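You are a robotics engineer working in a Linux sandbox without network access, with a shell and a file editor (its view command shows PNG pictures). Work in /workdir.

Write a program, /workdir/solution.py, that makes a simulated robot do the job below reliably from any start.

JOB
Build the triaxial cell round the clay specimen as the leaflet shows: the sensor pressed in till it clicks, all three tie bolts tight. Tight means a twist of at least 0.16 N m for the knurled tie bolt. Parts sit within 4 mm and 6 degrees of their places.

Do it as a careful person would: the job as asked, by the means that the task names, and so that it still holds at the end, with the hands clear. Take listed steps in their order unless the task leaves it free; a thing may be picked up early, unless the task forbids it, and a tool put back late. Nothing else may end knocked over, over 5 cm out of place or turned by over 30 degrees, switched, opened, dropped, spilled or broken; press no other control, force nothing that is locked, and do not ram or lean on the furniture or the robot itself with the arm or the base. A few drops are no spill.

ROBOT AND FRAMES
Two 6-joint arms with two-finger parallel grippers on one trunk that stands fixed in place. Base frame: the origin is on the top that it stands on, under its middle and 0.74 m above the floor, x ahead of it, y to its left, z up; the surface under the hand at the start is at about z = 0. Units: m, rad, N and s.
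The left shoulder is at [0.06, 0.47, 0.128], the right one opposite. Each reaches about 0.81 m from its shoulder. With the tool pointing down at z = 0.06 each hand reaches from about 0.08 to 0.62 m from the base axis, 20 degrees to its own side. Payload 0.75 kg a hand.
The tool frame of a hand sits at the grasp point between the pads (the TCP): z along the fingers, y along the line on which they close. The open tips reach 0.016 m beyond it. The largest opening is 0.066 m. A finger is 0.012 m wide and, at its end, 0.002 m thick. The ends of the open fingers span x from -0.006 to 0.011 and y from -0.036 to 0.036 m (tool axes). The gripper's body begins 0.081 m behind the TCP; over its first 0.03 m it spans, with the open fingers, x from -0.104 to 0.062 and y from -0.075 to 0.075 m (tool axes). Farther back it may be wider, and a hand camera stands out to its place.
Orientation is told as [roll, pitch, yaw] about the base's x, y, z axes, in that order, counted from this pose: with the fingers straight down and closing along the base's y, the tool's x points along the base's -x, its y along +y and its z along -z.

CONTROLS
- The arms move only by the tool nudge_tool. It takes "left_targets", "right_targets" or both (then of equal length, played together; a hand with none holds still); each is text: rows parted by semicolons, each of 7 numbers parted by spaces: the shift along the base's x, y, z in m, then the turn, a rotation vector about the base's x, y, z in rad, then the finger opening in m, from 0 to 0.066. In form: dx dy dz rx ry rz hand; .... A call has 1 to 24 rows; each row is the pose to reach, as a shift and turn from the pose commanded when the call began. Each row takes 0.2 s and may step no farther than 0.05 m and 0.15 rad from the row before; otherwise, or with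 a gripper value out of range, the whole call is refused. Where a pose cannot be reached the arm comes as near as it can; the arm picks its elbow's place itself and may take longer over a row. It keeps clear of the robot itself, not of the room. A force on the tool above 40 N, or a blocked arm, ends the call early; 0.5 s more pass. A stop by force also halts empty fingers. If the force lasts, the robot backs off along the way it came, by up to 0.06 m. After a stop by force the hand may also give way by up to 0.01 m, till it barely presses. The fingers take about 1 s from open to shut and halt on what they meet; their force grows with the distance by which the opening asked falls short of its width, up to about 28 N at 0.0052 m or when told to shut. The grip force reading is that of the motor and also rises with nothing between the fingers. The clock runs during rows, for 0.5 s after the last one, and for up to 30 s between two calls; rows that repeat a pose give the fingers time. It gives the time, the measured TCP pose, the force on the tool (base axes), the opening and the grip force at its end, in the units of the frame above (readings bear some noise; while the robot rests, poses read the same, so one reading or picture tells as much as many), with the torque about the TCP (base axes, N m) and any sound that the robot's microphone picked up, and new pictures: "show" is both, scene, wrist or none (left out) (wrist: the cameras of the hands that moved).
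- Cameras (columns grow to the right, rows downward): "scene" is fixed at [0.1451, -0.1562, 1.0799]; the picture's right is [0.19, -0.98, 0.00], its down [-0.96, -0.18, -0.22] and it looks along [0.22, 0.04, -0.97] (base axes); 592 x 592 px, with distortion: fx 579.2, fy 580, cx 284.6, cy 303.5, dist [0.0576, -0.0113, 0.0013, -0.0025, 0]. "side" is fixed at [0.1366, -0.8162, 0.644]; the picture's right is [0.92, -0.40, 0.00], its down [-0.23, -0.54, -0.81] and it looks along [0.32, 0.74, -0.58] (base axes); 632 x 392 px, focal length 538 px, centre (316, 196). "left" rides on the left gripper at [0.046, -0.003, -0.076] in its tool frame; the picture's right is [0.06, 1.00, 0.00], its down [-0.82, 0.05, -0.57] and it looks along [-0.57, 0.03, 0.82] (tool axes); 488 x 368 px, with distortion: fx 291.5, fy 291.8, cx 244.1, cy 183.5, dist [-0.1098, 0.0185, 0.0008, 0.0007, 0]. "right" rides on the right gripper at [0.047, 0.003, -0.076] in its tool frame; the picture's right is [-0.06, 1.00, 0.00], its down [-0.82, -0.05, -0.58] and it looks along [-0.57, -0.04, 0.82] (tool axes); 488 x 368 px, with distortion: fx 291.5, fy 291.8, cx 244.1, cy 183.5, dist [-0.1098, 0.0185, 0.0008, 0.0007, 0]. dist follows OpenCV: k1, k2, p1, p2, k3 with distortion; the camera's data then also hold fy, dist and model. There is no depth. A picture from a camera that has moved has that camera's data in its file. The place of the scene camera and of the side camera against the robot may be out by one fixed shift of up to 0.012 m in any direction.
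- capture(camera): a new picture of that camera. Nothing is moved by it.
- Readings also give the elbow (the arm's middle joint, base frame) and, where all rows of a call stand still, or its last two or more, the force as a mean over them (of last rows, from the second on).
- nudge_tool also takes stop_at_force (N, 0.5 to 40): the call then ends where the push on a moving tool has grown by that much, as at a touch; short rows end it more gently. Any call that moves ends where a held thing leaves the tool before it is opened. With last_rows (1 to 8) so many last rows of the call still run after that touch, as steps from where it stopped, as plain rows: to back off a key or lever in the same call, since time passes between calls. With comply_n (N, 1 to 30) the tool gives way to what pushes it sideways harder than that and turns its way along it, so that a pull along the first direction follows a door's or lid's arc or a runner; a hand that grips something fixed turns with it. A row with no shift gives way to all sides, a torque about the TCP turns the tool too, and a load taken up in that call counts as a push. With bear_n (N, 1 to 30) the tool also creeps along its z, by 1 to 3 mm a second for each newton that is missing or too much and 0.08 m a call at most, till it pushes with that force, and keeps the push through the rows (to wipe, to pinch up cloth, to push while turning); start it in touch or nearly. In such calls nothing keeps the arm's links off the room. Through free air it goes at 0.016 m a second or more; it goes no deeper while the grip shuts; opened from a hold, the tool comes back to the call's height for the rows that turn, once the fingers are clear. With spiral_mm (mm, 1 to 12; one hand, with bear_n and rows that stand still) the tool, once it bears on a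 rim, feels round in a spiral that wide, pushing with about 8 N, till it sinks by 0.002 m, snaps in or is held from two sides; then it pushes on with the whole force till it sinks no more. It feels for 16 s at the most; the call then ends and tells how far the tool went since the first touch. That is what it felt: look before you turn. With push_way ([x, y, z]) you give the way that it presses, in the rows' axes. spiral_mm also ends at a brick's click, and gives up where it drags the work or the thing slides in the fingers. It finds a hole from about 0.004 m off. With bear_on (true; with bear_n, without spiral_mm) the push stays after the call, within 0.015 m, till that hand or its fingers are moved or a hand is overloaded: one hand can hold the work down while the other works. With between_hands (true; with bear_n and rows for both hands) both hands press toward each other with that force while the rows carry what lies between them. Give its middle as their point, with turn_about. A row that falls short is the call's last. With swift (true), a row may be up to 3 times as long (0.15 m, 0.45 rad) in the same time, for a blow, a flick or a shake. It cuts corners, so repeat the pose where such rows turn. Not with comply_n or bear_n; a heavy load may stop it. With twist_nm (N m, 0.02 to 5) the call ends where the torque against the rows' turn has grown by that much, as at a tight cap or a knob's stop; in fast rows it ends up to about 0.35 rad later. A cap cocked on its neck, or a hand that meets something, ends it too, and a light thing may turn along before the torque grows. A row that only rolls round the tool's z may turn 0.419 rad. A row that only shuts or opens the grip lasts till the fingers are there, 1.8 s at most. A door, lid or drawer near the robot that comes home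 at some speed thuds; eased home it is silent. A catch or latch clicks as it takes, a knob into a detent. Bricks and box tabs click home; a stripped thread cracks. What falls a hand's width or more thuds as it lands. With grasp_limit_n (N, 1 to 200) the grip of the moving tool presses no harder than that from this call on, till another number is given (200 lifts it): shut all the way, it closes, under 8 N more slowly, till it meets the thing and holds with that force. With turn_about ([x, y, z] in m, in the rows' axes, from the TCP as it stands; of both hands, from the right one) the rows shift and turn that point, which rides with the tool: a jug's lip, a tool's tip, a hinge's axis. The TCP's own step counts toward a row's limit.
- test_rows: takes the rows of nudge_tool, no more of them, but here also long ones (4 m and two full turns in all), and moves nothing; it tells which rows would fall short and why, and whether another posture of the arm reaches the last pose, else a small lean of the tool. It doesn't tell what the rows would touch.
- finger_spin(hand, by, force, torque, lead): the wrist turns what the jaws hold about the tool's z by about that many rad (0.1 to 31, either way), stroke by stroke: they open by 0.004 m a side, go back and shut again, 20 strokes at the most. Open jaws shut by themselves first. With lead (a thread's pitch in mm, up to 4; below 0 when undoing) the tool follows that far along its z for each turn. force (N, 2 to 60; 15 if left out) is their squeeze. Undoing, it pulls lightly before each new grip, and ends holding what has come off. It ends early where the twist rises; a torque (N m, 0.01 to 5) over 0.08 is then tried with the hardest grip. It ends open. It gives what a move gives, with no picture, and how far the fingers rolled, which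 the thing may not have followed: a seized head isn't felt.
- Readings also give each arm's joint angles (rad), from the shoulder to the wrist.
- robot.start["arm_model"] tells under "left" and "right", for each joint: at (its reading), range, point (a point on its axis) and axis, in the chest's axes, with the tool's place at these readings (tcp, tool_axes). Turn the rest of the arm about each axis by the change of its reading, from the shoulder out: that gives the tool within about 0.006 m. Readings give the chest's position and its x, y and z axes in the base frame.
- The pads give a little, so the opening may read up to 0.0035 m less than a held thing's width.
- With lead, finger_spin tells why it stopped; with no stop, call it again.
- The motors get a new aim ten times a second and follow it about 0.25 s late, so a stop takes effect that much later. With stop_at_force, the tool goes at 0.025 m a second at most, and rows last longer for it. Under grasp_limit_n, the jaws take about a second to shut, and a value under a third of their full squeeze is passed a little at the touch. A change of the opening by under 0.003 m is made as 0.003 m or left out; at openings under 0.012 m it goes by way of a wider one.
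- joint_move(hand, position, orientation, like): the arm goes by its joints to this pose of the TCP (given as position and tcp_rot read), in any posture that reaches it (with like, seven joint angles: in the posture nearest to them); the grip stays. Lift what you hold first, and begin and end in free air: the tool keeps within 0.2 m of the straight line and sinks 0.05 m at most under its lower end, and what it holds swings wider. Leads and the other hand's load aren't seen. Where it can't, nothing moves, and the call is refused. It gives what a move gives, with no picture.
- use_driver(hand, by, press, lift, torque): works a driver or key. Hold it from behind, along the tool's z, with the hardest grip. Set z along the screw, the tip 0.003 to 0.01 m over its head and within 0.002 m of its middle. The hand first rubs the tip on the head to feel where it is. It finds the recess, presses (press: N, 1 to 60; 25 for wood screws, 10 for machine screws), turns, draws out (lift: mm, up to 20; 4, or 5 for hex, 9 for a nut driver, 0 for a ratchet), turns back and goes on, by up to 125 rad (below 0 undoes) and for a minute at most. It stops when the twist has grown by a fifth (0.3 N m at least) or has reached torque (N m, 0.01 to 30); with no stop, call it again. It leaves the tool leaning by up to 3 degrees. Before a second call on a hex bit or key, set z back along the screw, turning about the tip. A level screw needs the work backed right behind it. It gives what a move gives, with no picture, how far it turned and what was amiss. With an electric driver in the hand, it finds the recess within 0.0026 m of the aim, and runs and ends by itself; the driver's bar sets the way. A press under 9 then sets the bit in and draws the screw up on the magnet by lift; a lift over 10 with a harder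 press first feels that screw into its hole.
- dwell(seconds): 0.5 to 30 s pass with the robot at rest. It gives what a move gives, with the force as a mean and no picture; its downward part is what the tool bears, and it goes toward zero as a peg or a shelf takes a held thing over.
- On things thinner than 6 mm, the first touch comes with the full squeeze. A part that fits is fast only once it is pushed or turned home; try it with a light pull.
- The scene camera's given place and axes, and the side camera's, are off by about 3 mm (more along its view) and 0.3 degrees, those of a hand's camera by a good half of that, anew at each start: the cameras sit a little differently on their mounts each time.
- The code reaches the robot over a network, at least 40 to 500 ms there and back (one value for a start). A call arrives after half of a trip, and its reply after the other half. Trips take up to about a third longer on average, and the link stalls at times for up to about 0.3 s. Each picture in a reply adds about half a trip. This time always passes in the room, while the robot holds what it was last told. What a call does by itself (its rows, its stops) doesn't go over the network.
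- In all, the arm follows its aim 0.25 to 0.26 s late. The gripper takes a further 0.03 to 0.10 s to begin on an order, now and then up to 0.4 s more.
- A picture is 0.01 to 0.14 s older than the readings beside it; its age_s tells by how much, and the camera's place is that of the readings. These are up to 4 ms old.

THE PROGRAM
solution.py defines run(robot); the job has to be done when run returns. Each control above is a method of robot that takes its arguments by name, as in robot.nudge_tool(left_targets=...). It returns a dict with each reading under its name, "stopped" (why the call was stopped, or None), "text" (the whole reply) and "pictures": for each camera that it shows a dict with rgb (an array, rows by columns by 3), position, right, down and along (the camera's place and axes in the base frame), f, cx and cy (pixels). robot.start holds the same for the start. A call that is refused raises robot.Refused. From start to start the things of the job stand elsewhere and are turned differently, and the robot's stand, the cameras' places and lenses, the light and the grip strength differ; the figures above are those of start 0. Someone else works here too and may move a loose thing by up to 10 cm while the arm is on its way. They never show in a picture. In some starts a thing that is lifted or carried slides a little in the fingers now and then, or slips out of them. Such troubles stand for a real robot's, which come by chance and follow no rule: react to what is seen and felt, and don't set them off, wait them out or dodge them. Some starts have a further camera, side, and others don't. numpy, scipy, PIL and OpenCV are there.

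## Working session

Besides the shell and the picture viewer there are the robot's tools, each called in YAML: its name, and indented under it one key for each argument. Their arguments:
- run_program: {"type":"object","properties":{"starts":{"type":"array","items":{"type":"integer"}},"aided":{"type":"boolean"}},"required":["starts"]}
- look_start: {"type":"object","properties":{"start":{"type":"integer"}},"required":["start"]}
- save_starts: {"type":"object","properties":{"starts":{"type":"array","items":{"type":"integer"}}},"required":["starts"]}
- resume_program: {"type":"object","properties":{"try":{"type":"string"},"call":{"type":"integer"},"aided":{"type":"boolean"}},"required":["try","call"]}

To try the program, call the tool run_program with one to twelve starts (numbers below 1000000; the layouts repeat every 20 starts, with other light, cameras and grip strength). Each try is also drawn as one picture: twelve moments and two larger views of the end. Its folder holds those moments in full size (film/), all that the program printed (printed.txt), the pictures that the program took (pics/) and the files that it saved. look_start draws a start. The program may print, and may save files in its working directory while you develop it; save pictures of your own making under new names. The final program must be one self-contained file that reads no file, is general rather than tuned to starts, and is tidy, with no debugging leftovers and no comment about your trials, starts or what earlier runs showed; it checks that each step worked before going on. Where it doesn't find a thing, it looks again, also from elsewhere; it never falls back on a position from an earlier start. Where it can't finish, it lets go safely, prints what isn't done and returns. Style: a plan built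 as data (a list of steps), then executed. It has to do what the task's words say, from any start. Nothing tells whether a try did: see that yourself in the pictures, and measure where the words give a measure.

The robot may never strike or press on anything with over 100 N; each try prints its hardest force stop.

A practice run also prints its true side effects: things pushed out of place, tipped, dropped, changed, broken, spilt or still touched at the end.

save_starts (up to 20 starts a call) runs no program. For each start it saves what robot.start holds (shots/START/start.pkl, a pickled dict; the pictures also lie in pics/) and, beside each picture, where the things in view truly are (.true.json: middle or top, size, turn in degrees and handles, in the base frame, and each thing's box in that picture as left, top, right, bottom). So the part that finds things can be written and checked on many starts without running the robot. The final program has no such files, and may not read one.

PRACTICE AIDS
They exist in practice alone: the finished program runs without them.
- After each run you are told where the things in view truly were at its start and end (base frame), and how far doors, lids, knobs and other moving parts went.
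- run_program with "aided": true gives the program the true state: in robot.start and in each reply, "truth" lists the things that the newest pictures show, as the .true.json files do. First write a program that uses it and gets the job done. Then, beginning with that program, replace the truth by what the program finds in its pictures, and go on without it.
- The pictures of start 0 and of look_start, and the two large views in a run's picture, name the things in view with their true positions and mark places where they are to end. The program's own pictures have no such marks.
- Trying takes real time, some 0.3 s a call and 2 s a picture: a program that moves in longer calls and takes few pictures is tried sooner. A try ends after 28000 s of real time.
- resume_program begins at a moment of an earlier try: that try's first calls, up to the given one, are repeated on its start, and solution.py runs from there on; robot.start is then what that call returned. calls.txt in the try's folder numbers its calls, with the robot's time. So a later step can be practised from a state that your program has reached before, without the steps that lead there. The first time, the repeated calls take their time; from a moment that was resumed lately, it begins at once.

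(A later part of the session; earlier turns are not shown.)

run_program:
  starts: [100,101,102,103,105,106,107,109,111,113,114,119]

```text
start 100: the program ran to its end; ended at 6632 s after 2540 calls; force stops 57, the hardest at 40 N; side effects: none; picture: runs/022_start100/film.png
truly, at the start (base frame, m): triaxial cell base middle [0.457, -0.101, 0.021], turned 176.0 degrees; porous stone middle [0.239, -0.092, 0.004], turned 119.0 degrees; clay specimen middle [0.32, 0.24, 0.035], turned -28.0 degrees; porous stone middle [0.295, -0.016, 0.004], turned 157.0 degrees; loading cap middle [0.247, 0.26, 0.008], turned 69.0 degrees; clear tube middle [0.404, 0.082, 0.066], turned -60.0 degrees; head plate middle [0.485, 0.267, 0.018], turned -127.0 degrees; loading ram middle [0.209, -0.146, 0.038], turned -76.0 degrees; pressure sensor middle [0.192, -0.293, 0.012], turned 92.0 degrees; knurled tie bolt middle [0.494, -0.294, 0.095], turned -96.0 degrees; knurled tie bolt middle [0.486, -0.374, 0.095], turned -96.0 degrees; knurled tie bolt middle [0.477, -0.453, 0.095], turned -96.0 degrees; bolt rack middle [0.444, -0.37, 0.024], turned -96.0 degrees
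truly, at the end (base frame, m): triaxial cell base middle [0.438, -0.142, 0.021], turned 160.0 degrees; porous stone middle [0.428, -0.169, 0.046], turned -65.0 degrees; clay specimen middle [0.426, -0.175, 0.085], turned -100.0 degrees; porous stone middle [0.43, -0.175, 0.124], turned 51.0 degrees; loading cap middle [0.436, -0.171, 0.136], turned -103.0 degrees; clear tube middle [0.429, -0.167, 0.09], turned -99.0 degrees; head plate middle [0.43, -0.166, 0.168], turned 160.0 degrees; loading ram middle [0.209, -0.146, 0.038], turned -76.0 degrees; pressure sensor middle [0.467, -0.063, 0.054], turned 101.0 degrees; knurled tie bolt middle [0.413, -0.21, 0.111], turned -80.0 degrees; knurled tie bolt middle [0.474, -0.159, 0.117], turned -134.0 degrees; knurled tie bolt middle [0.399, -0.131, 0.117], turned -163.0 degrees; bolt rack middle [0.444, -0.372, 0.024], turned -96.0 degrees
stand head: the head cannot be held true to its seat
tighten bolt 1: the bolt 1 does not get tight
tighten bolt 1: the bolt 1 is lost from sight
find again base 972
tighten bolt 1: the bolt 1 does not get tight
tighten bolt 1: the bolt 1 does not get tight
tighten bolt 1: the bolt 1 is lost from sight
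tighten bolt 1: the bolt 1 is lost from sight
find again base 2410
tighten bolt 1: the bolt 1 is lost from sight
GAVE UP tighten bolt 1
calls 45 78 112 144 184 218 245 306 348 391 433 2540

start 101: the program did not end by itself; ended at 16 s after 7 calls; force stops 0; side effects: none; picture: runs/022_start101/film.png
truly, at the start (base frame, m): triaxial cell base middle [0.36, -0.037, 0.021], turned -84.0 degrees; porous stone middle [0.554, 0.004, 0.004], turned 177.0 degrees; clay specimen middle [0.1, 0.067, 0.035], turned 108.0 degrees; porous stone middle [0.491, 0.138, 0.004], turned -120.0 degrees; loading cap middle [0.162, 0.081, 0.008], turned 22.0 degrees; clear tube middle [0.12, 0.163, 0.066], turned -161.0 degrees; head plate middle [0.352, 0.355, 0.018], turned 100.0 degrees; loading ram middle [0.521, -0.058, 0.038], turned 174.0 degrees; pressure sensor middle [0.581, -0.353, 0.012], turned 134.0 degrees; knurled tie bolt middle [0.461, -0.29, 0.095], turned -117.0 degrees; knurled tie bolt middle [0.424, -0.361, 0.095], turned -117.0 degrees; knurled tie bolt middle [0.387, -0.432, 0.095], turned -117.0 degrees; bolt rack middle [0.387, -0.342, 0.024], turned -117.0 degrees
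truly, at the end (base frame, m): triaxial cell base middle [0.36, -0.037, 0.021], turned -84.0 degrees; porous stone middle [0.554, 0.004, 0.004], turned 177.0 degrees; clay specimen middle [0.1, 0.067, 0.035], turned 108.0 degrees; porous stone middle [0.491, 0.138, 0.004], turned -120.0 degrees; loading cap middle [0.162, 0.081, 0.008], turned 22.0 degrees; clear tube middle [0.12, 0.163, 0.066], turned -161.0 degrees; head plate middle [0.352, 0.355, 0.018], turned 100.0 degrees; loading ram middle [0.521, -0.058, 0.038], turned 174.0 degrees; pressure sensor middle [0.581, -0.353, 0.012], turned 134.0 degrees; knurled tie bolt middle [0.461, -0.29, 0.095], turned -117.0 degrees; knurled tie bolt middle [0.424, -0.361, 0.095], turned -117.0 degrees; knurled tie bolt middle [0.387, -0.432, 0.095], turned -117.0 degrees; bolt rack middle [0.387, -0.342, 0.024], turned -117.0 degrees

start 102: the program ran to its end; ended at 12227 s after 4265 calls; force stops 0; side effects: none; picture: runs/022_start102/film.png
truly, at the start (base frame, m): triaxial cell base middle [0.414, -0.072, 0.021], turned -78.0 degrees; porous stone middle [0.149, -0.066, 0.004], turned -172.0 degrees; clay specimen middle [0.239, -0.109, 0.035], turned 3.0 degrees; porous stone middle [0.216, -0.043, 0.004], turned -22.0 degrees; loading cap middle [0.195, 0.157, 0.008], turned -55.0 degrees; clear tube middle [0.49, 0.122, 0.066], turned -17.0 degrees; head plate middle [0.526, 0.261, 0.018], turned 19.0 degrees; loading ram middle [0.587, -0.403, 0.038], turned 66.0 degrees; pressure sensor middle [0.18, -0.259, 0.012], turned 114.0 degrees; knurled tie bolt middle [0.444, -0.305, 0.095], turned -89.0 degrees; knurled tie bolt middle [0.446, -0.385, 0.095], turned -89.0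 degrees; knurled tie bolt middle [0.448, -0.465, 0.095], turned -89.0 degrees; bolt rack middle [0.404, -0.386, 0.024], turned -89.0 degrees; leaflet middle [0.682, -0.096, 0.133], turned -89.0 degrees
truly, at the end (base frame, m): triaxial cell base middle [0.414, -0.072, 0.021], turned -79.0 degrees; porous stone middle [0.442, -0.066, 0.124], turned 159.0 degrees; clay specimen middle [0.441, -0.066, 0.085], turned -16.0 degrees; porous stone middle [0.442, -0.066, 0.046], turned 49.0 degrees; loading cap middle [0.442, -0.067, 0.136], turned -93.0 degrees; clear tube middle [0.441, -0.066, 0.09], turned -66.0 degrees; head plate middle [0.441, -0.067, 0.168], turned 41.0 degrees; loading ram middle [0.587, -0.403, 0.038], turned 66.0 degrees; pressure sensor middle [0.332, -0.088, 0.054], turned 161.0 degrees; knurled tie bolt middle [0.486, -0.058, 0.111], turned -28.0 degrees; knurled tie bolt middle [0.41, -0.032, 0.117], turned -94.0 degrees; knurled tie bolt middle [0.425, -0.11, 0.117], turned -147.0 degrees; bolt rack middle [0.404, -0.386, 0.024], turned -89.0 degrees
tighten bolt 1: the bolt 1 does not get tight
tighten bolt 1: the bolt 1 does not get tight
tighten bolt 1: the bolt 1 does not get tight
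tighten bolt 1: the bolt 1 does not get tight
tighten bolt 1: the bolt 1 does not get tight
tighten bolt 1: the bolt 1 does not get tight
tighten bolt 1: the bolt 1 does not get tight
GAVE UP tighten bolt 1
calls 50 94 147 177 205 238 282 319 364 406 448 4265

start 103: the program ran to its end; ended at 557 s after 284 calls; force stops 0; side effects: none; picture: runs/022_start103/film.png
truly, at the start (base frame, m): triaxial cell base middle [0.361, -0.094, 0.021], turned -96.0 degrees; porous stone middle [0.125, 0.011, 0.004], turned 102.0 degrees; clay specimen middle [0.469, 0.079, 0.035], turned -65.0 degrees; porous stone middle [0.178, 0.347, 0.004], turned 44.0 degrees; loading cap middle [0.359, 0.069, 0.008], turned -138.0 degrees; clear tube middle [0.53, 0.184, 0.066], turned -60.0 degrees; head plate middle [0.297, 0.236, 0.018], turned -96.0 degrees; loading ram middle [0.276, -0.418, 0.038], turned -173.0 degrees; pressure sensor middle [0.51, -0.481, 0.012], turned 110.0 degrees; knurled tie bolt middle [0.455, -0.257, 0.095], turned -91.0 degrees; knurled tie bolt middle [0.453, -0.337, 0.095], turned -91.0 degrees; knurled tie bolt middle [0.452, -0.417, 0.095], turned -91.0 degrees; bolt rack middle [0.412, -0.336, 0.024], turned -91.0 degrees; leaflet middle [0.61, -0.223, 0.133], turned -93.0 degrees
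truly, at the end (base frame, m): triaxial cell base middle [0.361, -0.094, 0.021], turned -96.0 degrees; porous stone middle [0.388, -0.098, 0.046], turned 15.0 degrees; clay specimen middle [0.388, -0.096, 0.085], turned -101.0 degrees; porous stone middle [0.178, 0.347, 0.004], turned 44.0 degrees; loading cap middle [0.359, 0.069, 0.008], turned -138.0 degrees; clear tube middle [0.53, 0.184, 0.066], turned -60.0 degrees; head plate middle [0.297, 0.236, 0.018], turned -96.0 degrees; loading ram middle [0.276, -0.418, 0.038], turned -173.0 degrees; pressure sensor middle [0.278, -0.085, 0.054], turned 63.0 degrees; knurled tie bolt middle [0.455, -0.257, 0.095], turned -91.0 degrees; knurled tie bolt middle [0.453, -0.337, 0.095], turned -91.0 degrees; knurled tie bolt middle [0.452, -0.417, 0.095], turned -91.0 degrees; bolt rack middle [0.412, -0.336, 0.024], turned -91.0 degrees
stand stone 2: the hand was stopped on its way to the stone 2
find again stone 2 204
stand stone 2: the hand was stopped on its way to the stone 2
find again stone 2 216
stand stone 2: the hand was stopped on its way to the stone 2
find again stone 2 228
stand stone 2: the hand was stopped on its way to the stone 2
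find again stone 2 240
stand stone 2: the hand was stopped on its way to the stone 2
find again stone 2 252
stand stone 2: the hand was stopped on its way to the stone 2
find again stone 2 264
stand stone 2: the hand was stopped on its way to the stone 2
find again stone 2 276
GAVE UP stand stone 2
calls 51 123 165 196 284

start 105: the program ran to its end; ended at 415 s after 197 calls; force stops 0; side effects: none; picture: runs/022_start105/film.png
truly, at the start (base frame, m): triaxial cell base middle [0.329, -0.051, 0.021], turned -92.0 degrees; porous stone middle [0.264, 0.099, 0.004], turned 43.0 degrees; clay specimen middle [0.4, 0.122, 0.035], turned 162.0 degrees; porous stone middle [0.185, 0.142, 0.004], turned 33.0 degrees; loading cap middle [0.121, 0.342, 0.008], turned -17.0 degrees; clear tube middle [0.514, 0.104, 0.066], turned 173.0 degrees; head plate middle [0.353, 0.328, 0.018], turned 45.0 degrees; loading ram middle [0.431, -0.256, 0.038], turned -49.0 degrees; pressure sensor middle [0.271, -0.294, 0.02], turned 123.0 degrees; knurled tie bolt middle [0.33, -0.223, 0.095], turned -82.0 degrees; knurled tie bolt middle [0.341, -0.302, 0.095], turned -82.0 degrees; knurled tie bolt middle [0.353, -0.381, 0.095], turned -82.0 degrees; bolt rack middle [0.3, -0.308, 0.024], turned -82.0 degrees; leaflet middle [0.68, -0.046, 0.133], turned -88.0 degrees
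truly, at the end (base frame, m): triaxial cell base middle [0.329, -0.051, 0.021], turned -92.0 degrees; porous stone middle [0.264, 0.099, 0.004], turned 43.0 degrees; clay specimen middle [0.4, 0.122, 0.035], turned 162.0 degrees; porous stone middle [0.185, 0.142, 0.004], turned 33.0 degrees; loading cap middle [0.121, 0.342, 0.008], turned -17.0 degrees; clear tube middle [0.514, 0.104, 0.066], turned 173.0 degrees; head plate middle [0.353, 0.328, 0.018], turned 45.0 degrees; loading ram middle [0.431, -0.256, 0.038], turned -49.0 degrees; pressure sensor middle [0.112, -0.12, 0.012], turned 135.0 degrees; knurled tie bolt middle [0.33, -0.223, 0.095], turned -82.0 degrees; knurled tie bolt middle [0.341, -0.302, 0.095], turned -82.0 degrees; knurled tie bolt middle [0.353, -0.381, 0.095], turned -82.0 degrees; bolt rack middle [0.3, -0.308, 0.024], turned -82.0 degrees
press in sensor: the sensor is not where it was
find again sensor 100
press in sensor: the sensor is not where it was
find again sensor 115
press in sensor: the sensor is not where it was
find again sensor 129
press in sensor: the sensor is not where it was
find again sensor 144
press in sensor: the sensor is not where it was
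find again sensor 159
press in sensor: the sensor is not where it was
find again sensor 173
press in sensor: the sensor is not where it was
find again sensor 187
GAVE UP press in sensor
calls 46 197

start 106: the program ran to its end; ended at 16781 s after 5367 calls; force stops 0; side effects: none; picture: runs/022_start106/film.png
truly, at the start (base frame, m): triaxial cell base middle [0.474, -0.037, 0.021], turned 4.0 degrees; porous stone middle [0.306, -0.075, 0.004], turned 31.0 degrees; clay specimen middle [0.284, 0.164, 0.035], turned 159.0 degrees; porous stone middle [0.444, 0.157, 0.004], turned -60.0 degrees; loading cap middle [0.514, 0.124, 0.008], turned 84.0 degrees; clear tube middle [0.268, 0.021, 0.066], turned 123.0 degrees; head plate middle [0.458, 0.358, 0.018], turned -13.0 degrees; loading ram middle [0.496, -0.329, 0.038], turned -137.0 degrees; pressure sensor middle [0.473, -0.268, 0.012], turned -133.0 degrees; knurled tie bolt middle [0.388, -0.253, 0.095], turned -113.0 degrees; knurled tie bolt middle [0.357, -0.327, 0.095], turned -113.0 degrees; knurled tie bolt middle [0.326, -0.401, 0.095], turned -113.0 degrees; bolt rack middle [0.319, -0.311, 0.024], turned -113.0 degrees
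truly, at the end (base frame, m): triaxial cell base middle [0.473, -0.037, 0.021], turned 1.0 degrees; porous stone middle [0.467, -0.006, 0.124], turned -17.0 degrees; clay specimen middle [0.468, -0.007, 0.085], turned -160.0 degrees; porous stone middle [0.471, -0.008, 0.046], turned -69.0 degrees; loading cap middle [0.466, -0.006, 0.136], turned 85.0 degrees; clear tube middle [0.473, -0.01, 0.09], turned 75.0 degrees; head plate middle [0.473, -0.01, 0.168], turned 1.0 degrees; loading ram middle [0.473, -0.01, 0.181], turned -146.0 degrees; pressure sensor middle [0.475, -0.12, 0.054], turned 72.0 degrees; knurled tie bolt middle [0.472, 0.036, 0.111], turned -6.0 degrees; knurled tie bolt middle [0.433, -0.034, 0.111], turned -89.0 degrees; knurled tie bolt middle [0.513, -0.033, 0.111], turned -37.0 degrees; bolt rack middle [0.319, -0.311, 0.024], turned -113.0 degrees
stand head: the head is not where it was
find again head 274
tighten bolt 2: the bolt 2 does not get tight
tighten bolt 2: the bolt 2 does not get tight
tighten bolt 2: the bolt 2 does not get tight
tighten bolt 3: the bolt 3 does not get tight
tighten bolt 3: the bolt 3 does not get tight
tighten bolt 3: the bolt 3 does not get tight
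tighten bolt 3: the bolt 3 does not get tight
tighten bolt 3: the bolt 3 does not get tight
calls 46 111 140 172 202 232 269 308 356 398 440 693 2477 5330 5367

start 107: the program ran to its end; ended at 279 s after 131 calls; force stops 0; side effects: none; picture: runs/022_start107/film.png
truly, at the start (base frame, m): triaxial cell base middle [0.322, -0.016, 0.021], turned -110.0 degrees; porous stone middle [0.036, 0.111, 0.004], turned 17.0 degrees; clay specimen middle [0.113, 0.25, 0.035], turned -114.0 degrees; porous stone middle [0.106, 0.047, 0.004], turned -5.0 degrees; loading cap middle [0.178, 0.403, 0.008], turned 105.0 degrees; clear tube middle [0.452, 0.176, 0.066], turned -71.0 degrees; head plate middle [0.281, 0.202, 0.018], turned 78.0 degrees; loading ram middle [0.241, -0.251, 0.038], turned 115.0 degrees; pressure sensor middle [0.5, -0.036, 0.012], turned -154.0 degrees; knurled tie bolt middle [0.483, -0.21, 0.095], turned -89.0 degrees; knurled tie bolt middle [0.484, -0.29, 0.095], turned -89.0 degrees; knurled tie bolt middle [0.485, -0.37, 0.095], turned -89.0 degrees; bolt rack middle [0.443, -0.291, 0.024], turned -89.0 degrees; leaflet middle [0.659, 0.006, 0.133], turned -94.0 degrees
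truly, at the end (base frame, m): triaxial cell base middle [0.322, -0.016, 0.021], turned -110.0 degrees; porous stone middle [0.036, 0.111, 0.004], turned 17.0 degrees; clay specimen middle [0.113, 0.25, 0.035], turned -114.0 degrees; porous stone middle [0.106, 0.047, 0.004], turned -5.0 degrees; loading cap middle [0.178, 0.403, 0.008], turned 105.0 degrees; clear tube middle [0.452, 0.176, 0.066], turned -71.0 degrees; head plate middle [0.281, 0.202, 0.018], turned 78.0 degrees; loading ram middle [0.241, -0.251, 0.038], turned 115.0 degrees; pressure sensor middle [0.5, -0.036, 0.012], turned -154.0 degrees; knurled tie bolt middle [0.483, -0.21, 0.095], turned -89.0 degrees; knurled tie bolt middle [0.484, -0.29, 0.095], turned -89.0 degrees; knurled tie bolt middle [0.485, -0.37, 0.095], turned -89.0 degrees
press in sensor: the sensor is not where it was
find again sensor 57
press in sensor: the sensor is not where it was
find again sensor 67
press in sensor: the sensor is not where it was
find again sensor 80
press in sensor: the sensor is not where it was
find again sensor 90
press in sensor: the sensor is not where it was
find again sensor 100
press in sensor: the sensor is not where it was
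find again sensor 113
press in sensor: the sensor is not where it was
find again sensor 123
GAVE UP press in sensor
calls 46 131

start 109: the program ran to its end; ended at 564 s after 300 calls; force stops 0; side effects: tx tube is still touched; picture: runs/022_start109/film.png
truly, at the start (base frame, m): triaxial cell base middle [0.364, -0.094, 0.021], turned -91.0 degrees; porous stone middle [0.311, 0.065, 0.004], turned 17.0 degrees; clay specimen middle [0.116, 0.197, 0.035], turned -50.0 degrees; porous stone middle [0.118, 0.054, 0.004], turned -173.0 degrees; loading cap middle [0.126, -0.022, 0.008], turned -54.0 degrees; clear tube middle [0.347, 0.214, 0.066], turned 32.0 degrees; head plate middle [0.233, 0.336, 0.018], turned -178.0 degrees; loading ram middle [0.519, -0.29, 0.038], turned 34.0 degrees; pressure sensor middle [0.236, -0.344, 0.012], turned 110.0 degrees; knurled tie bolt middle [0.441, -0.26, 0.095], turned -90.0 degrees; knurled tie bolt middle [0.441, -0.34, 0.095], turned -90.0 degrees; knurled tie bolt middle [0.441, -0.42, 0.095], turned -90.0 degrees; bolt rack middle [0.4, -0.34, 0.024], turned -90.0 degrees; leaflet middle [0.623, -0.012, 0.133], turned -91.0 degrees
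truly, at the end (base frame, m): triaxial cell base middle [0.364, -0.094, 0.021], turned -91.0 degrees; porous stone middle [0.392, -0.09, 0.124], turned 36.0 degrees; clay specimen middle [0.393, -0.09, 0.085], turned -71.0 degrees; porous stone middle [0.391, -0.094, 0.046], turned 175.0 degrees; loading cap middle [0.391, -0.09, 0.136], turned -114.0 degrees; clear tube middle [0.393, -0.095, 0.169], turned -18.0 degrees; head plate middle [0.233, 0.336, 0.018], turned -178.0 degrees; loading ram middle [0.519, -0.29, 0.038], turned 34.0 degrees; pressure sensor middle [0.281, -0.092, 0.054], turned 119.0 degrees; knurled tie bolt middle [0.441, -0.26, 0.095], turned -90.0 degrees; knurled tie bolt middle [0.441, -0.34, 0.095], turned -90.0 degrees; knurled tie bolt middle [0.441, -0.42, 0.095], turned -90.0 degrees; leaflet middle [0.623, -0.012, 0.133], turned -91.0 degrees; bolt rack middle [0.4, -0.34, 0.024], turned -90.0 degrees
stand tube: the tube cannot be held true to its seat
stand tube: the tube cannot be held true to its seat
stand tube: the left arm has no clear way
stand tube: the left arm cannot reach that far
stand tube: the left arm cannot reach that far
stand tube: the left arm cannot reach that far
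stand tube: the left arm cannot reach that far
GAVE UP stand tube
o clear way

During handling of the above exception, another exception occurred:

Traceback (most recent call last):
  File "solution.py", line 1918, in run
    for hand in HANDS: job.park(hand)
                       ~~~~~~~~^^^^^^
  File "solution.py", line 1375, in park
    self.go(hand, goal, may_park=False)
    ~~~~~~~^^^^^^^^^^^^^^^^^^^^^^^^^^^^
  File "solution.py", line 1385, in go
    route = self.planner.route(hand, goal, 0.4 * WAY_MARGIN)
  File "solution.py", line 1016, in route
    raise Trouble(f'the {hand} arm has no clear way')
<run_path>.Trouble: the left arm has no clear way

calls 48 81 116 151 176 206 300

start 111: the program ran to its end; ended at 9500 s after 3570 calls; force stops 3, the hardest at 40 N; side effects: none; picture: runs/022_start111/film.png
truly, at the start (base frame, m): triaxial cell base middle [0.297, -0.092, 0.021], turned -84.0 degrees; porous stone middle [0.143, 0.042, 0.004], turned 175.0 degrees; clay specimen middle [0.493, 0.058, 0.035], turned 3.0 degrees; porous stone middle [0.34, 0.307, 0.004], turned 124.0 degrees; loading cap middle [0.23, 0.177, 0.008], turned 30.0 degrees; clear tube middle [0.475, 0.133, 0.066], turned 7.0 degrees; head plate middle [0.449, 0.271, 0.018], turned 82.0 degrees; loading ram middle [0.441, -0.143, 0.038], turned 10.0 degrees; pressure sensor middle [0.483, -0.401, 0.012], turned -63.0 degrees; knurled tie bolt middle [0.37, -0.306, 0.095], turned -101.0 degrees; knurled tie bolt middle [0.354, -0.385, 0.095], turned -101.0 degrees; knurled tie bolt middle [0.339, -0.463, 0.095], turned -101.0 degrees; bolt rack middle [0.314, -0.377, 0.024], turned -101.0 degrees; leaflet middle [0.652, -0.194, 0.133], turned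 -86.0 degrees
truly, at the end (base frame, m): triaxial cell base middle [0.258, -0.055, 0.021], turned -83.0 degrees; porous stone middle [0.284, -0.043, 0.124], turned 113.0 degrees; clay specimen middle [0.285, -0.048, 0.085], turned -26.0 degrees; porous stone middle [0.285, -0.051, 0.046], turned 74.0 degrees; loading cap middle [0.284, -0.047, 0.136], turned -21.0 degrees; clear tube middle [0.284, -0.051, 0.09], turned -48.0 degrees; head plate middle [0.284, -0.052, 0.168], turned 37.0 degrees; loading ram middle [0.441, -0.143, 0.038], turned 10.0 degrees; pressure sensor middle [0.175, -0.066, 0.054], turned -78.0 degrees; knurled tie bolt middle [0.33, -0.046, 0.111], turned -101.0 degrees; knurled tie bolt middle [0.257, -0.015, 0.111], turned -53.0 degrees; knurled tie bolt middle [0.267, -0.094, 0.117], turned -149.0 degrees; bolt rack middle [0.314, -0.377, 0.024], turned -101.0 degrees
press in sensor: the sensor is not where it was
find again sensor 53
stand stone 1: the stone 1 does not sit true
find again stone 1 159
tighten bolt 2: the bolt 2 is lost from sight
find again base 1290
tighten bolt 2: the bolt 2 is lost from sight
tighten bolt 2: the bolt 2 is not where it was
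find again base 1340
tighten bolt 2: the bolt 2 does not get tight
tighten bolt 2: the bolt 2 does not get tight
tighten bolt 2: the bolt 2 does not get tight
tighten bolt 2: the bolt 2 does not get tight
GAVE UP tighten bolt 2
calls 48 94 202 241 273 312 356 390 448 500 547 1088 3570

start 113: the program ran to its end; ended at 5023 s after 1867 calls; force stops 0; side effects: none; picture: runs/022_start113/film.png
truly, at the start (base frame, m): triaxial cell base middle [0.28, -0.037, 0.021], turned -94.0 degrees; porous stone middle [0.094, -0.16, 0.004], turned 70.0 degrees; clay specimen middle [0.112, -0.079, 0.035], turned 136.0 degrees; porous stone middle [0.103, 0.023, 0.004], turned 172.0 degrees; loading cap middle [0.174, 0.249, 0.008], turned 132.0 degrees; clear tube middle [0.454, 0.006, 0.066], turned 166.0 degrees; head plate middle [0.023, 0.215, 0.018], turned 119.0 degrees; loading ram middle [0.421, -0.18, 0.038], turned -108.0 degrees; pressure sensor middle [0.162, -0.307, 0.012], turned -24.0 degrees; knurled tie bolt middle [0.374, -0.289, 0.095], turned -91.0 degrees; knurled tie bolt middle [0.372, -0.369, 0.095], turned -91.0 degrees; knurled tie bolt middle [0.37, -0.449, 0.095], turned -91.0 degrees; bolt rack middle [0.331, -0.368, 0.024], turned -91.0 degrees; leaflet middle [0.625, -0.056, 0.133], turned -87.0 degrees
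truly, at the end (base frame, m): triaxial cell base middle [0.262, -0.037, 0.021], turned -122.0 degrees; porous stone middle [0.287, -0.051, 0.124], turned 31.0 degrees; clay specimen middle [0.285, -0.051, 0.085], turned 65.0 degrees; porous stone middle [0.285, -0.05, 0.046], turned 152.0 degrees; loading cap middle [0.283, -0.057, 0.136], turned 51.0 degrees; clear tube middle [0.284, -0.052, 0.09], turned 154.0 degrees; head plate middle [0.284, -0.051, 0.168], turned 119.0 degrees; loading ram middle [0.421, -0.18, 0.038], turned -108.0 degrees; pressure sensor middle [0.191, 0.006, 0.054], turned -48.0 degrees; knurled tie bolt middle [0.324, -0.075, 0.111], turned -95.0 degrees; knurled tie bolt middle [0.286, -0.005, 0.111], turned -12.0 degrees; knurled tie bolt middle [0.244, -0.073, 0.111], turned 89.0 degrees; bolt rack middle [0.331, -0.368, 0.024], turned -91.0 degrees
stand stone 2: the stone 2 is not where it was
find again stone 2 191
tighten bolt 3: the bolt 3 does not get tight
tighten bolt 3: the bolt 3 is lost from sight
tighten bolt 3: the bolt 3 is not where it was
tighten bolt 3: the bolt 3 is not where it was
tighten bolt 3: the bolt 3 is not where it was
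tighten bolt 3: the bolt 3 is not where it was
tighten bolt 3: the bolt 3 is not where it was
GAVE UP tighten bolt 3
calls 49 118 151 184 232 262 299 330 373 415 472 945 1144 1867

start 114: the program ran to its end; ended at 1569 s after 1077 calls; force stops 24, the hardest at 56 N; side effects: tx bolt is still touched; picture: runs/022_start114/film.png
truly, at the start (base frame, m): triaxial cell base middle [0.219, -0.005, 0.021], turned 84.0 degrees; porous stone middle [0.46, -0.075, 0.004], turned -58.0 degrees; clay specimen middle [0.478, 0.123, 0.035], turned 118.0 degrees; porous stone middle [0.382, -0.056, 0.004], turned -150.0 degrees; loading cap middle [0.22, 0.288, 0.008], turned -7.0 degrees; clear tube middle [0.36, 0.229, 0.066], turned -95.0 degrees; head plate middle [0.473, 0.254, 0.018], turned -7.0 degrees; loading ram middle [0.275, -0.4, 0.038], turned 179.0 degrees; pressure sensor middle [0.214, -0.278, 0.012], turned 19.0 degrees; knurled tie bolt middle [0.377, -0.176, 0.095], turned -86.0 degrees; knurled tie bolt middle [0.383, -0.256, 0.095], turned -86.0 degrees; knurled tie bolt middle [0.388, -0.336, 0.095], turned -86.0 degrees; bolt rack middle [0.341, -0.259, 0.024], turned -86.0 degrees; leaflet middle [0.615, -0.05, 0.133], turned -90.0 degrees
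truly, at the end (base frame, m): triaxial cell base middle [0.219, -0.005, 0.021], turned 84.0 degrees; porous stone middle [0.195, 0.001, 0.046], turned 36.0 degrees; clay specimen middle [0.197, 0.004, 0.085], turned 72.0 degrees; porous stone middle [0.199, 0.005, 0.124], turned -97.0 degrees; loading cap middle [0.201, 0.007, 0.136], turned -14.0 degrees; clear tube middle [0.199, 0.01, 0.093], turned -111.0 degrees; head plate middle [0.204, 0.02, 0.173], turned -7.0 degrees; loading ram middle [0.275, -0.4, 0.038], turned 179.0 degrees; pressure sensor middle [0.302, -0.014, 0.054], turned 158.0 degrees; knurled tie bolt middle [0.147, 0.003, 0.117], turned -138.0 degrees; knurled tie bolt middle [0.212, -0.044, 0.117], turned -172.0 degrees; knurled tie bolt middle [0.215, -0.582, 0.218], turned -51.0 degrees
start bolt 2: the thread of the bolt 2 does not catch
start bolt 2: the thread of the bolt 2 does not catch
start bolt 3: the bolt 3 does not go down on its seat
start bolt 3: the bolt 3 cannot be held true to its seat
find again bolt 3 776
start bolt 3: the bolt 3 cannot be held true to its seat
start bolt 3: the bolt 3 cannot be set down the way it is held
start bolt 3: the bolt 3 does not go down on its seat
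start bolt 3: the bolt 3 cannot be set down the way it is held
start bolt 3: the bolt 3 does not go down on its seat
GAVE UP start bolt 3
calls 48 83 115 144 182 213 245 277 364 604 1077

start 119: the program ran to its end; ended at 381 s after 167 calls; force stops 0; side effects: none; picture: runs/022_start119/film.png
truly, at the start (base frame, m): triaxial cell base middle [0.424, -0.047, 0.021], turned -95.0 degrees; porous stone middle [0.519, 0.346, 0.004], turned 26.0 degrees; clay specimen middle [0.593, 0.217, 0.035], turned -129.0 degrees; porous stone middle [0.351, 0.337, 0.004], turned 100.0 degrees; loading cap middle [0.295, 0.142, 0.008], turned 128.0 degrees; clear tube middle [0.17, 0.215, 0.066], turned 36.0 degrees; head plate middle [0.45, 0.221, 0.018], turned 9.0 degrees; loading ram middle [0.238, -0.312, 0.038], turned 61.0 degrees; pressure sensor middle [0.412, -0.288, 0.02], turned 64.0 degrees; knurled tie bolt middle [0.515, -0.232, 0.095], turned -92.0 degrees; knurled tie bolt middle [0.513, -0.313, 0.095], turned -92.0 degrees; knurled tie bolt middle [0.511, -0.393, 0.095], turned -92.0 degrees; bolt rack middle [0.472, -0.311, 0.024], turned -92.0 degrees; leaflet middle [0.671, -0.118, 0.133], turned -87.0 degrees
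truly, at the end (base frame, m): triaxial cell base middle [0.424, -0.047, 0.021], turned -95.0 degrees; porous stone middle [0.519, 0.346, 0.004], turned 26.0 degrees; clay specimen middle [0.593, 0.217, 0.035], turned -129.0 degrees; porous stone middle [0.351, 0.337, 0.004], turned 100.0 degrees; loading cap middle [0.295, 0.142, 0.008], turned 128.0 degrees; clear tube middle [0.17, 0.215, 0.066], turned 36.0 degrees; head plate middle [0.45, 0.221, 0.018], turned 9.0 degrees; loading ram middle [0.238, -0.312, 0.038], turned 61.0 degrees; pressure sensor middle [0.185, 0.002, 0.012], turned 135.0 degrees; knurled tie bolt middle [0.515, -0.232, 0.095], turned -92.0 degrees; knurled tie bolt middle [0.513, -0.313, 0.095], turned -92.0 degrees; knurled tie bolt middle [0.511, -0.393, 0.095], turned -92.0 degrees
press in sensor: the sensor is not where it was
find again sensor 88
press in sensor: the sensor is not where it was
find again sensor 100
press in sensor: the sensor is not where it was
find again sensor 112
press in sensor: the sensor is not where it was
find again sensor 124
press in sensor: the sensor is not where it was
find again sensor 137
press in sensor: the sensor is not where it was
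find again sensor 149
press in sensor: the sensor is not where it was
find again sensor 161
GAVE UP press in sensor
calls 48 167
```

```bash
cd /workdir
cat runs/022_start101/printed.txt | tail; tail -5 runs/022_start101/dev.txt; tail -3 runs/022_start101/calls.txt | cut -c1-200; ls runs/022_start101; du -sh runs; df -h . | tail -1
```

```text
  3 move l 24 rows t=8 miss [0.5 1.5 0.2] 
  6 move r 27 rows t=16 miss [ 1.5 -1.4 -0.8] 
5 14.2 s nudge_tool
6 16.2 s nudge_tool
7 16.4 s capture
calls.txt
dev.txt
film
film.png
pics
printed.txt
solution.py
2.8G	runs
/dev/vda        252G  4.7G   77G   6% /
```

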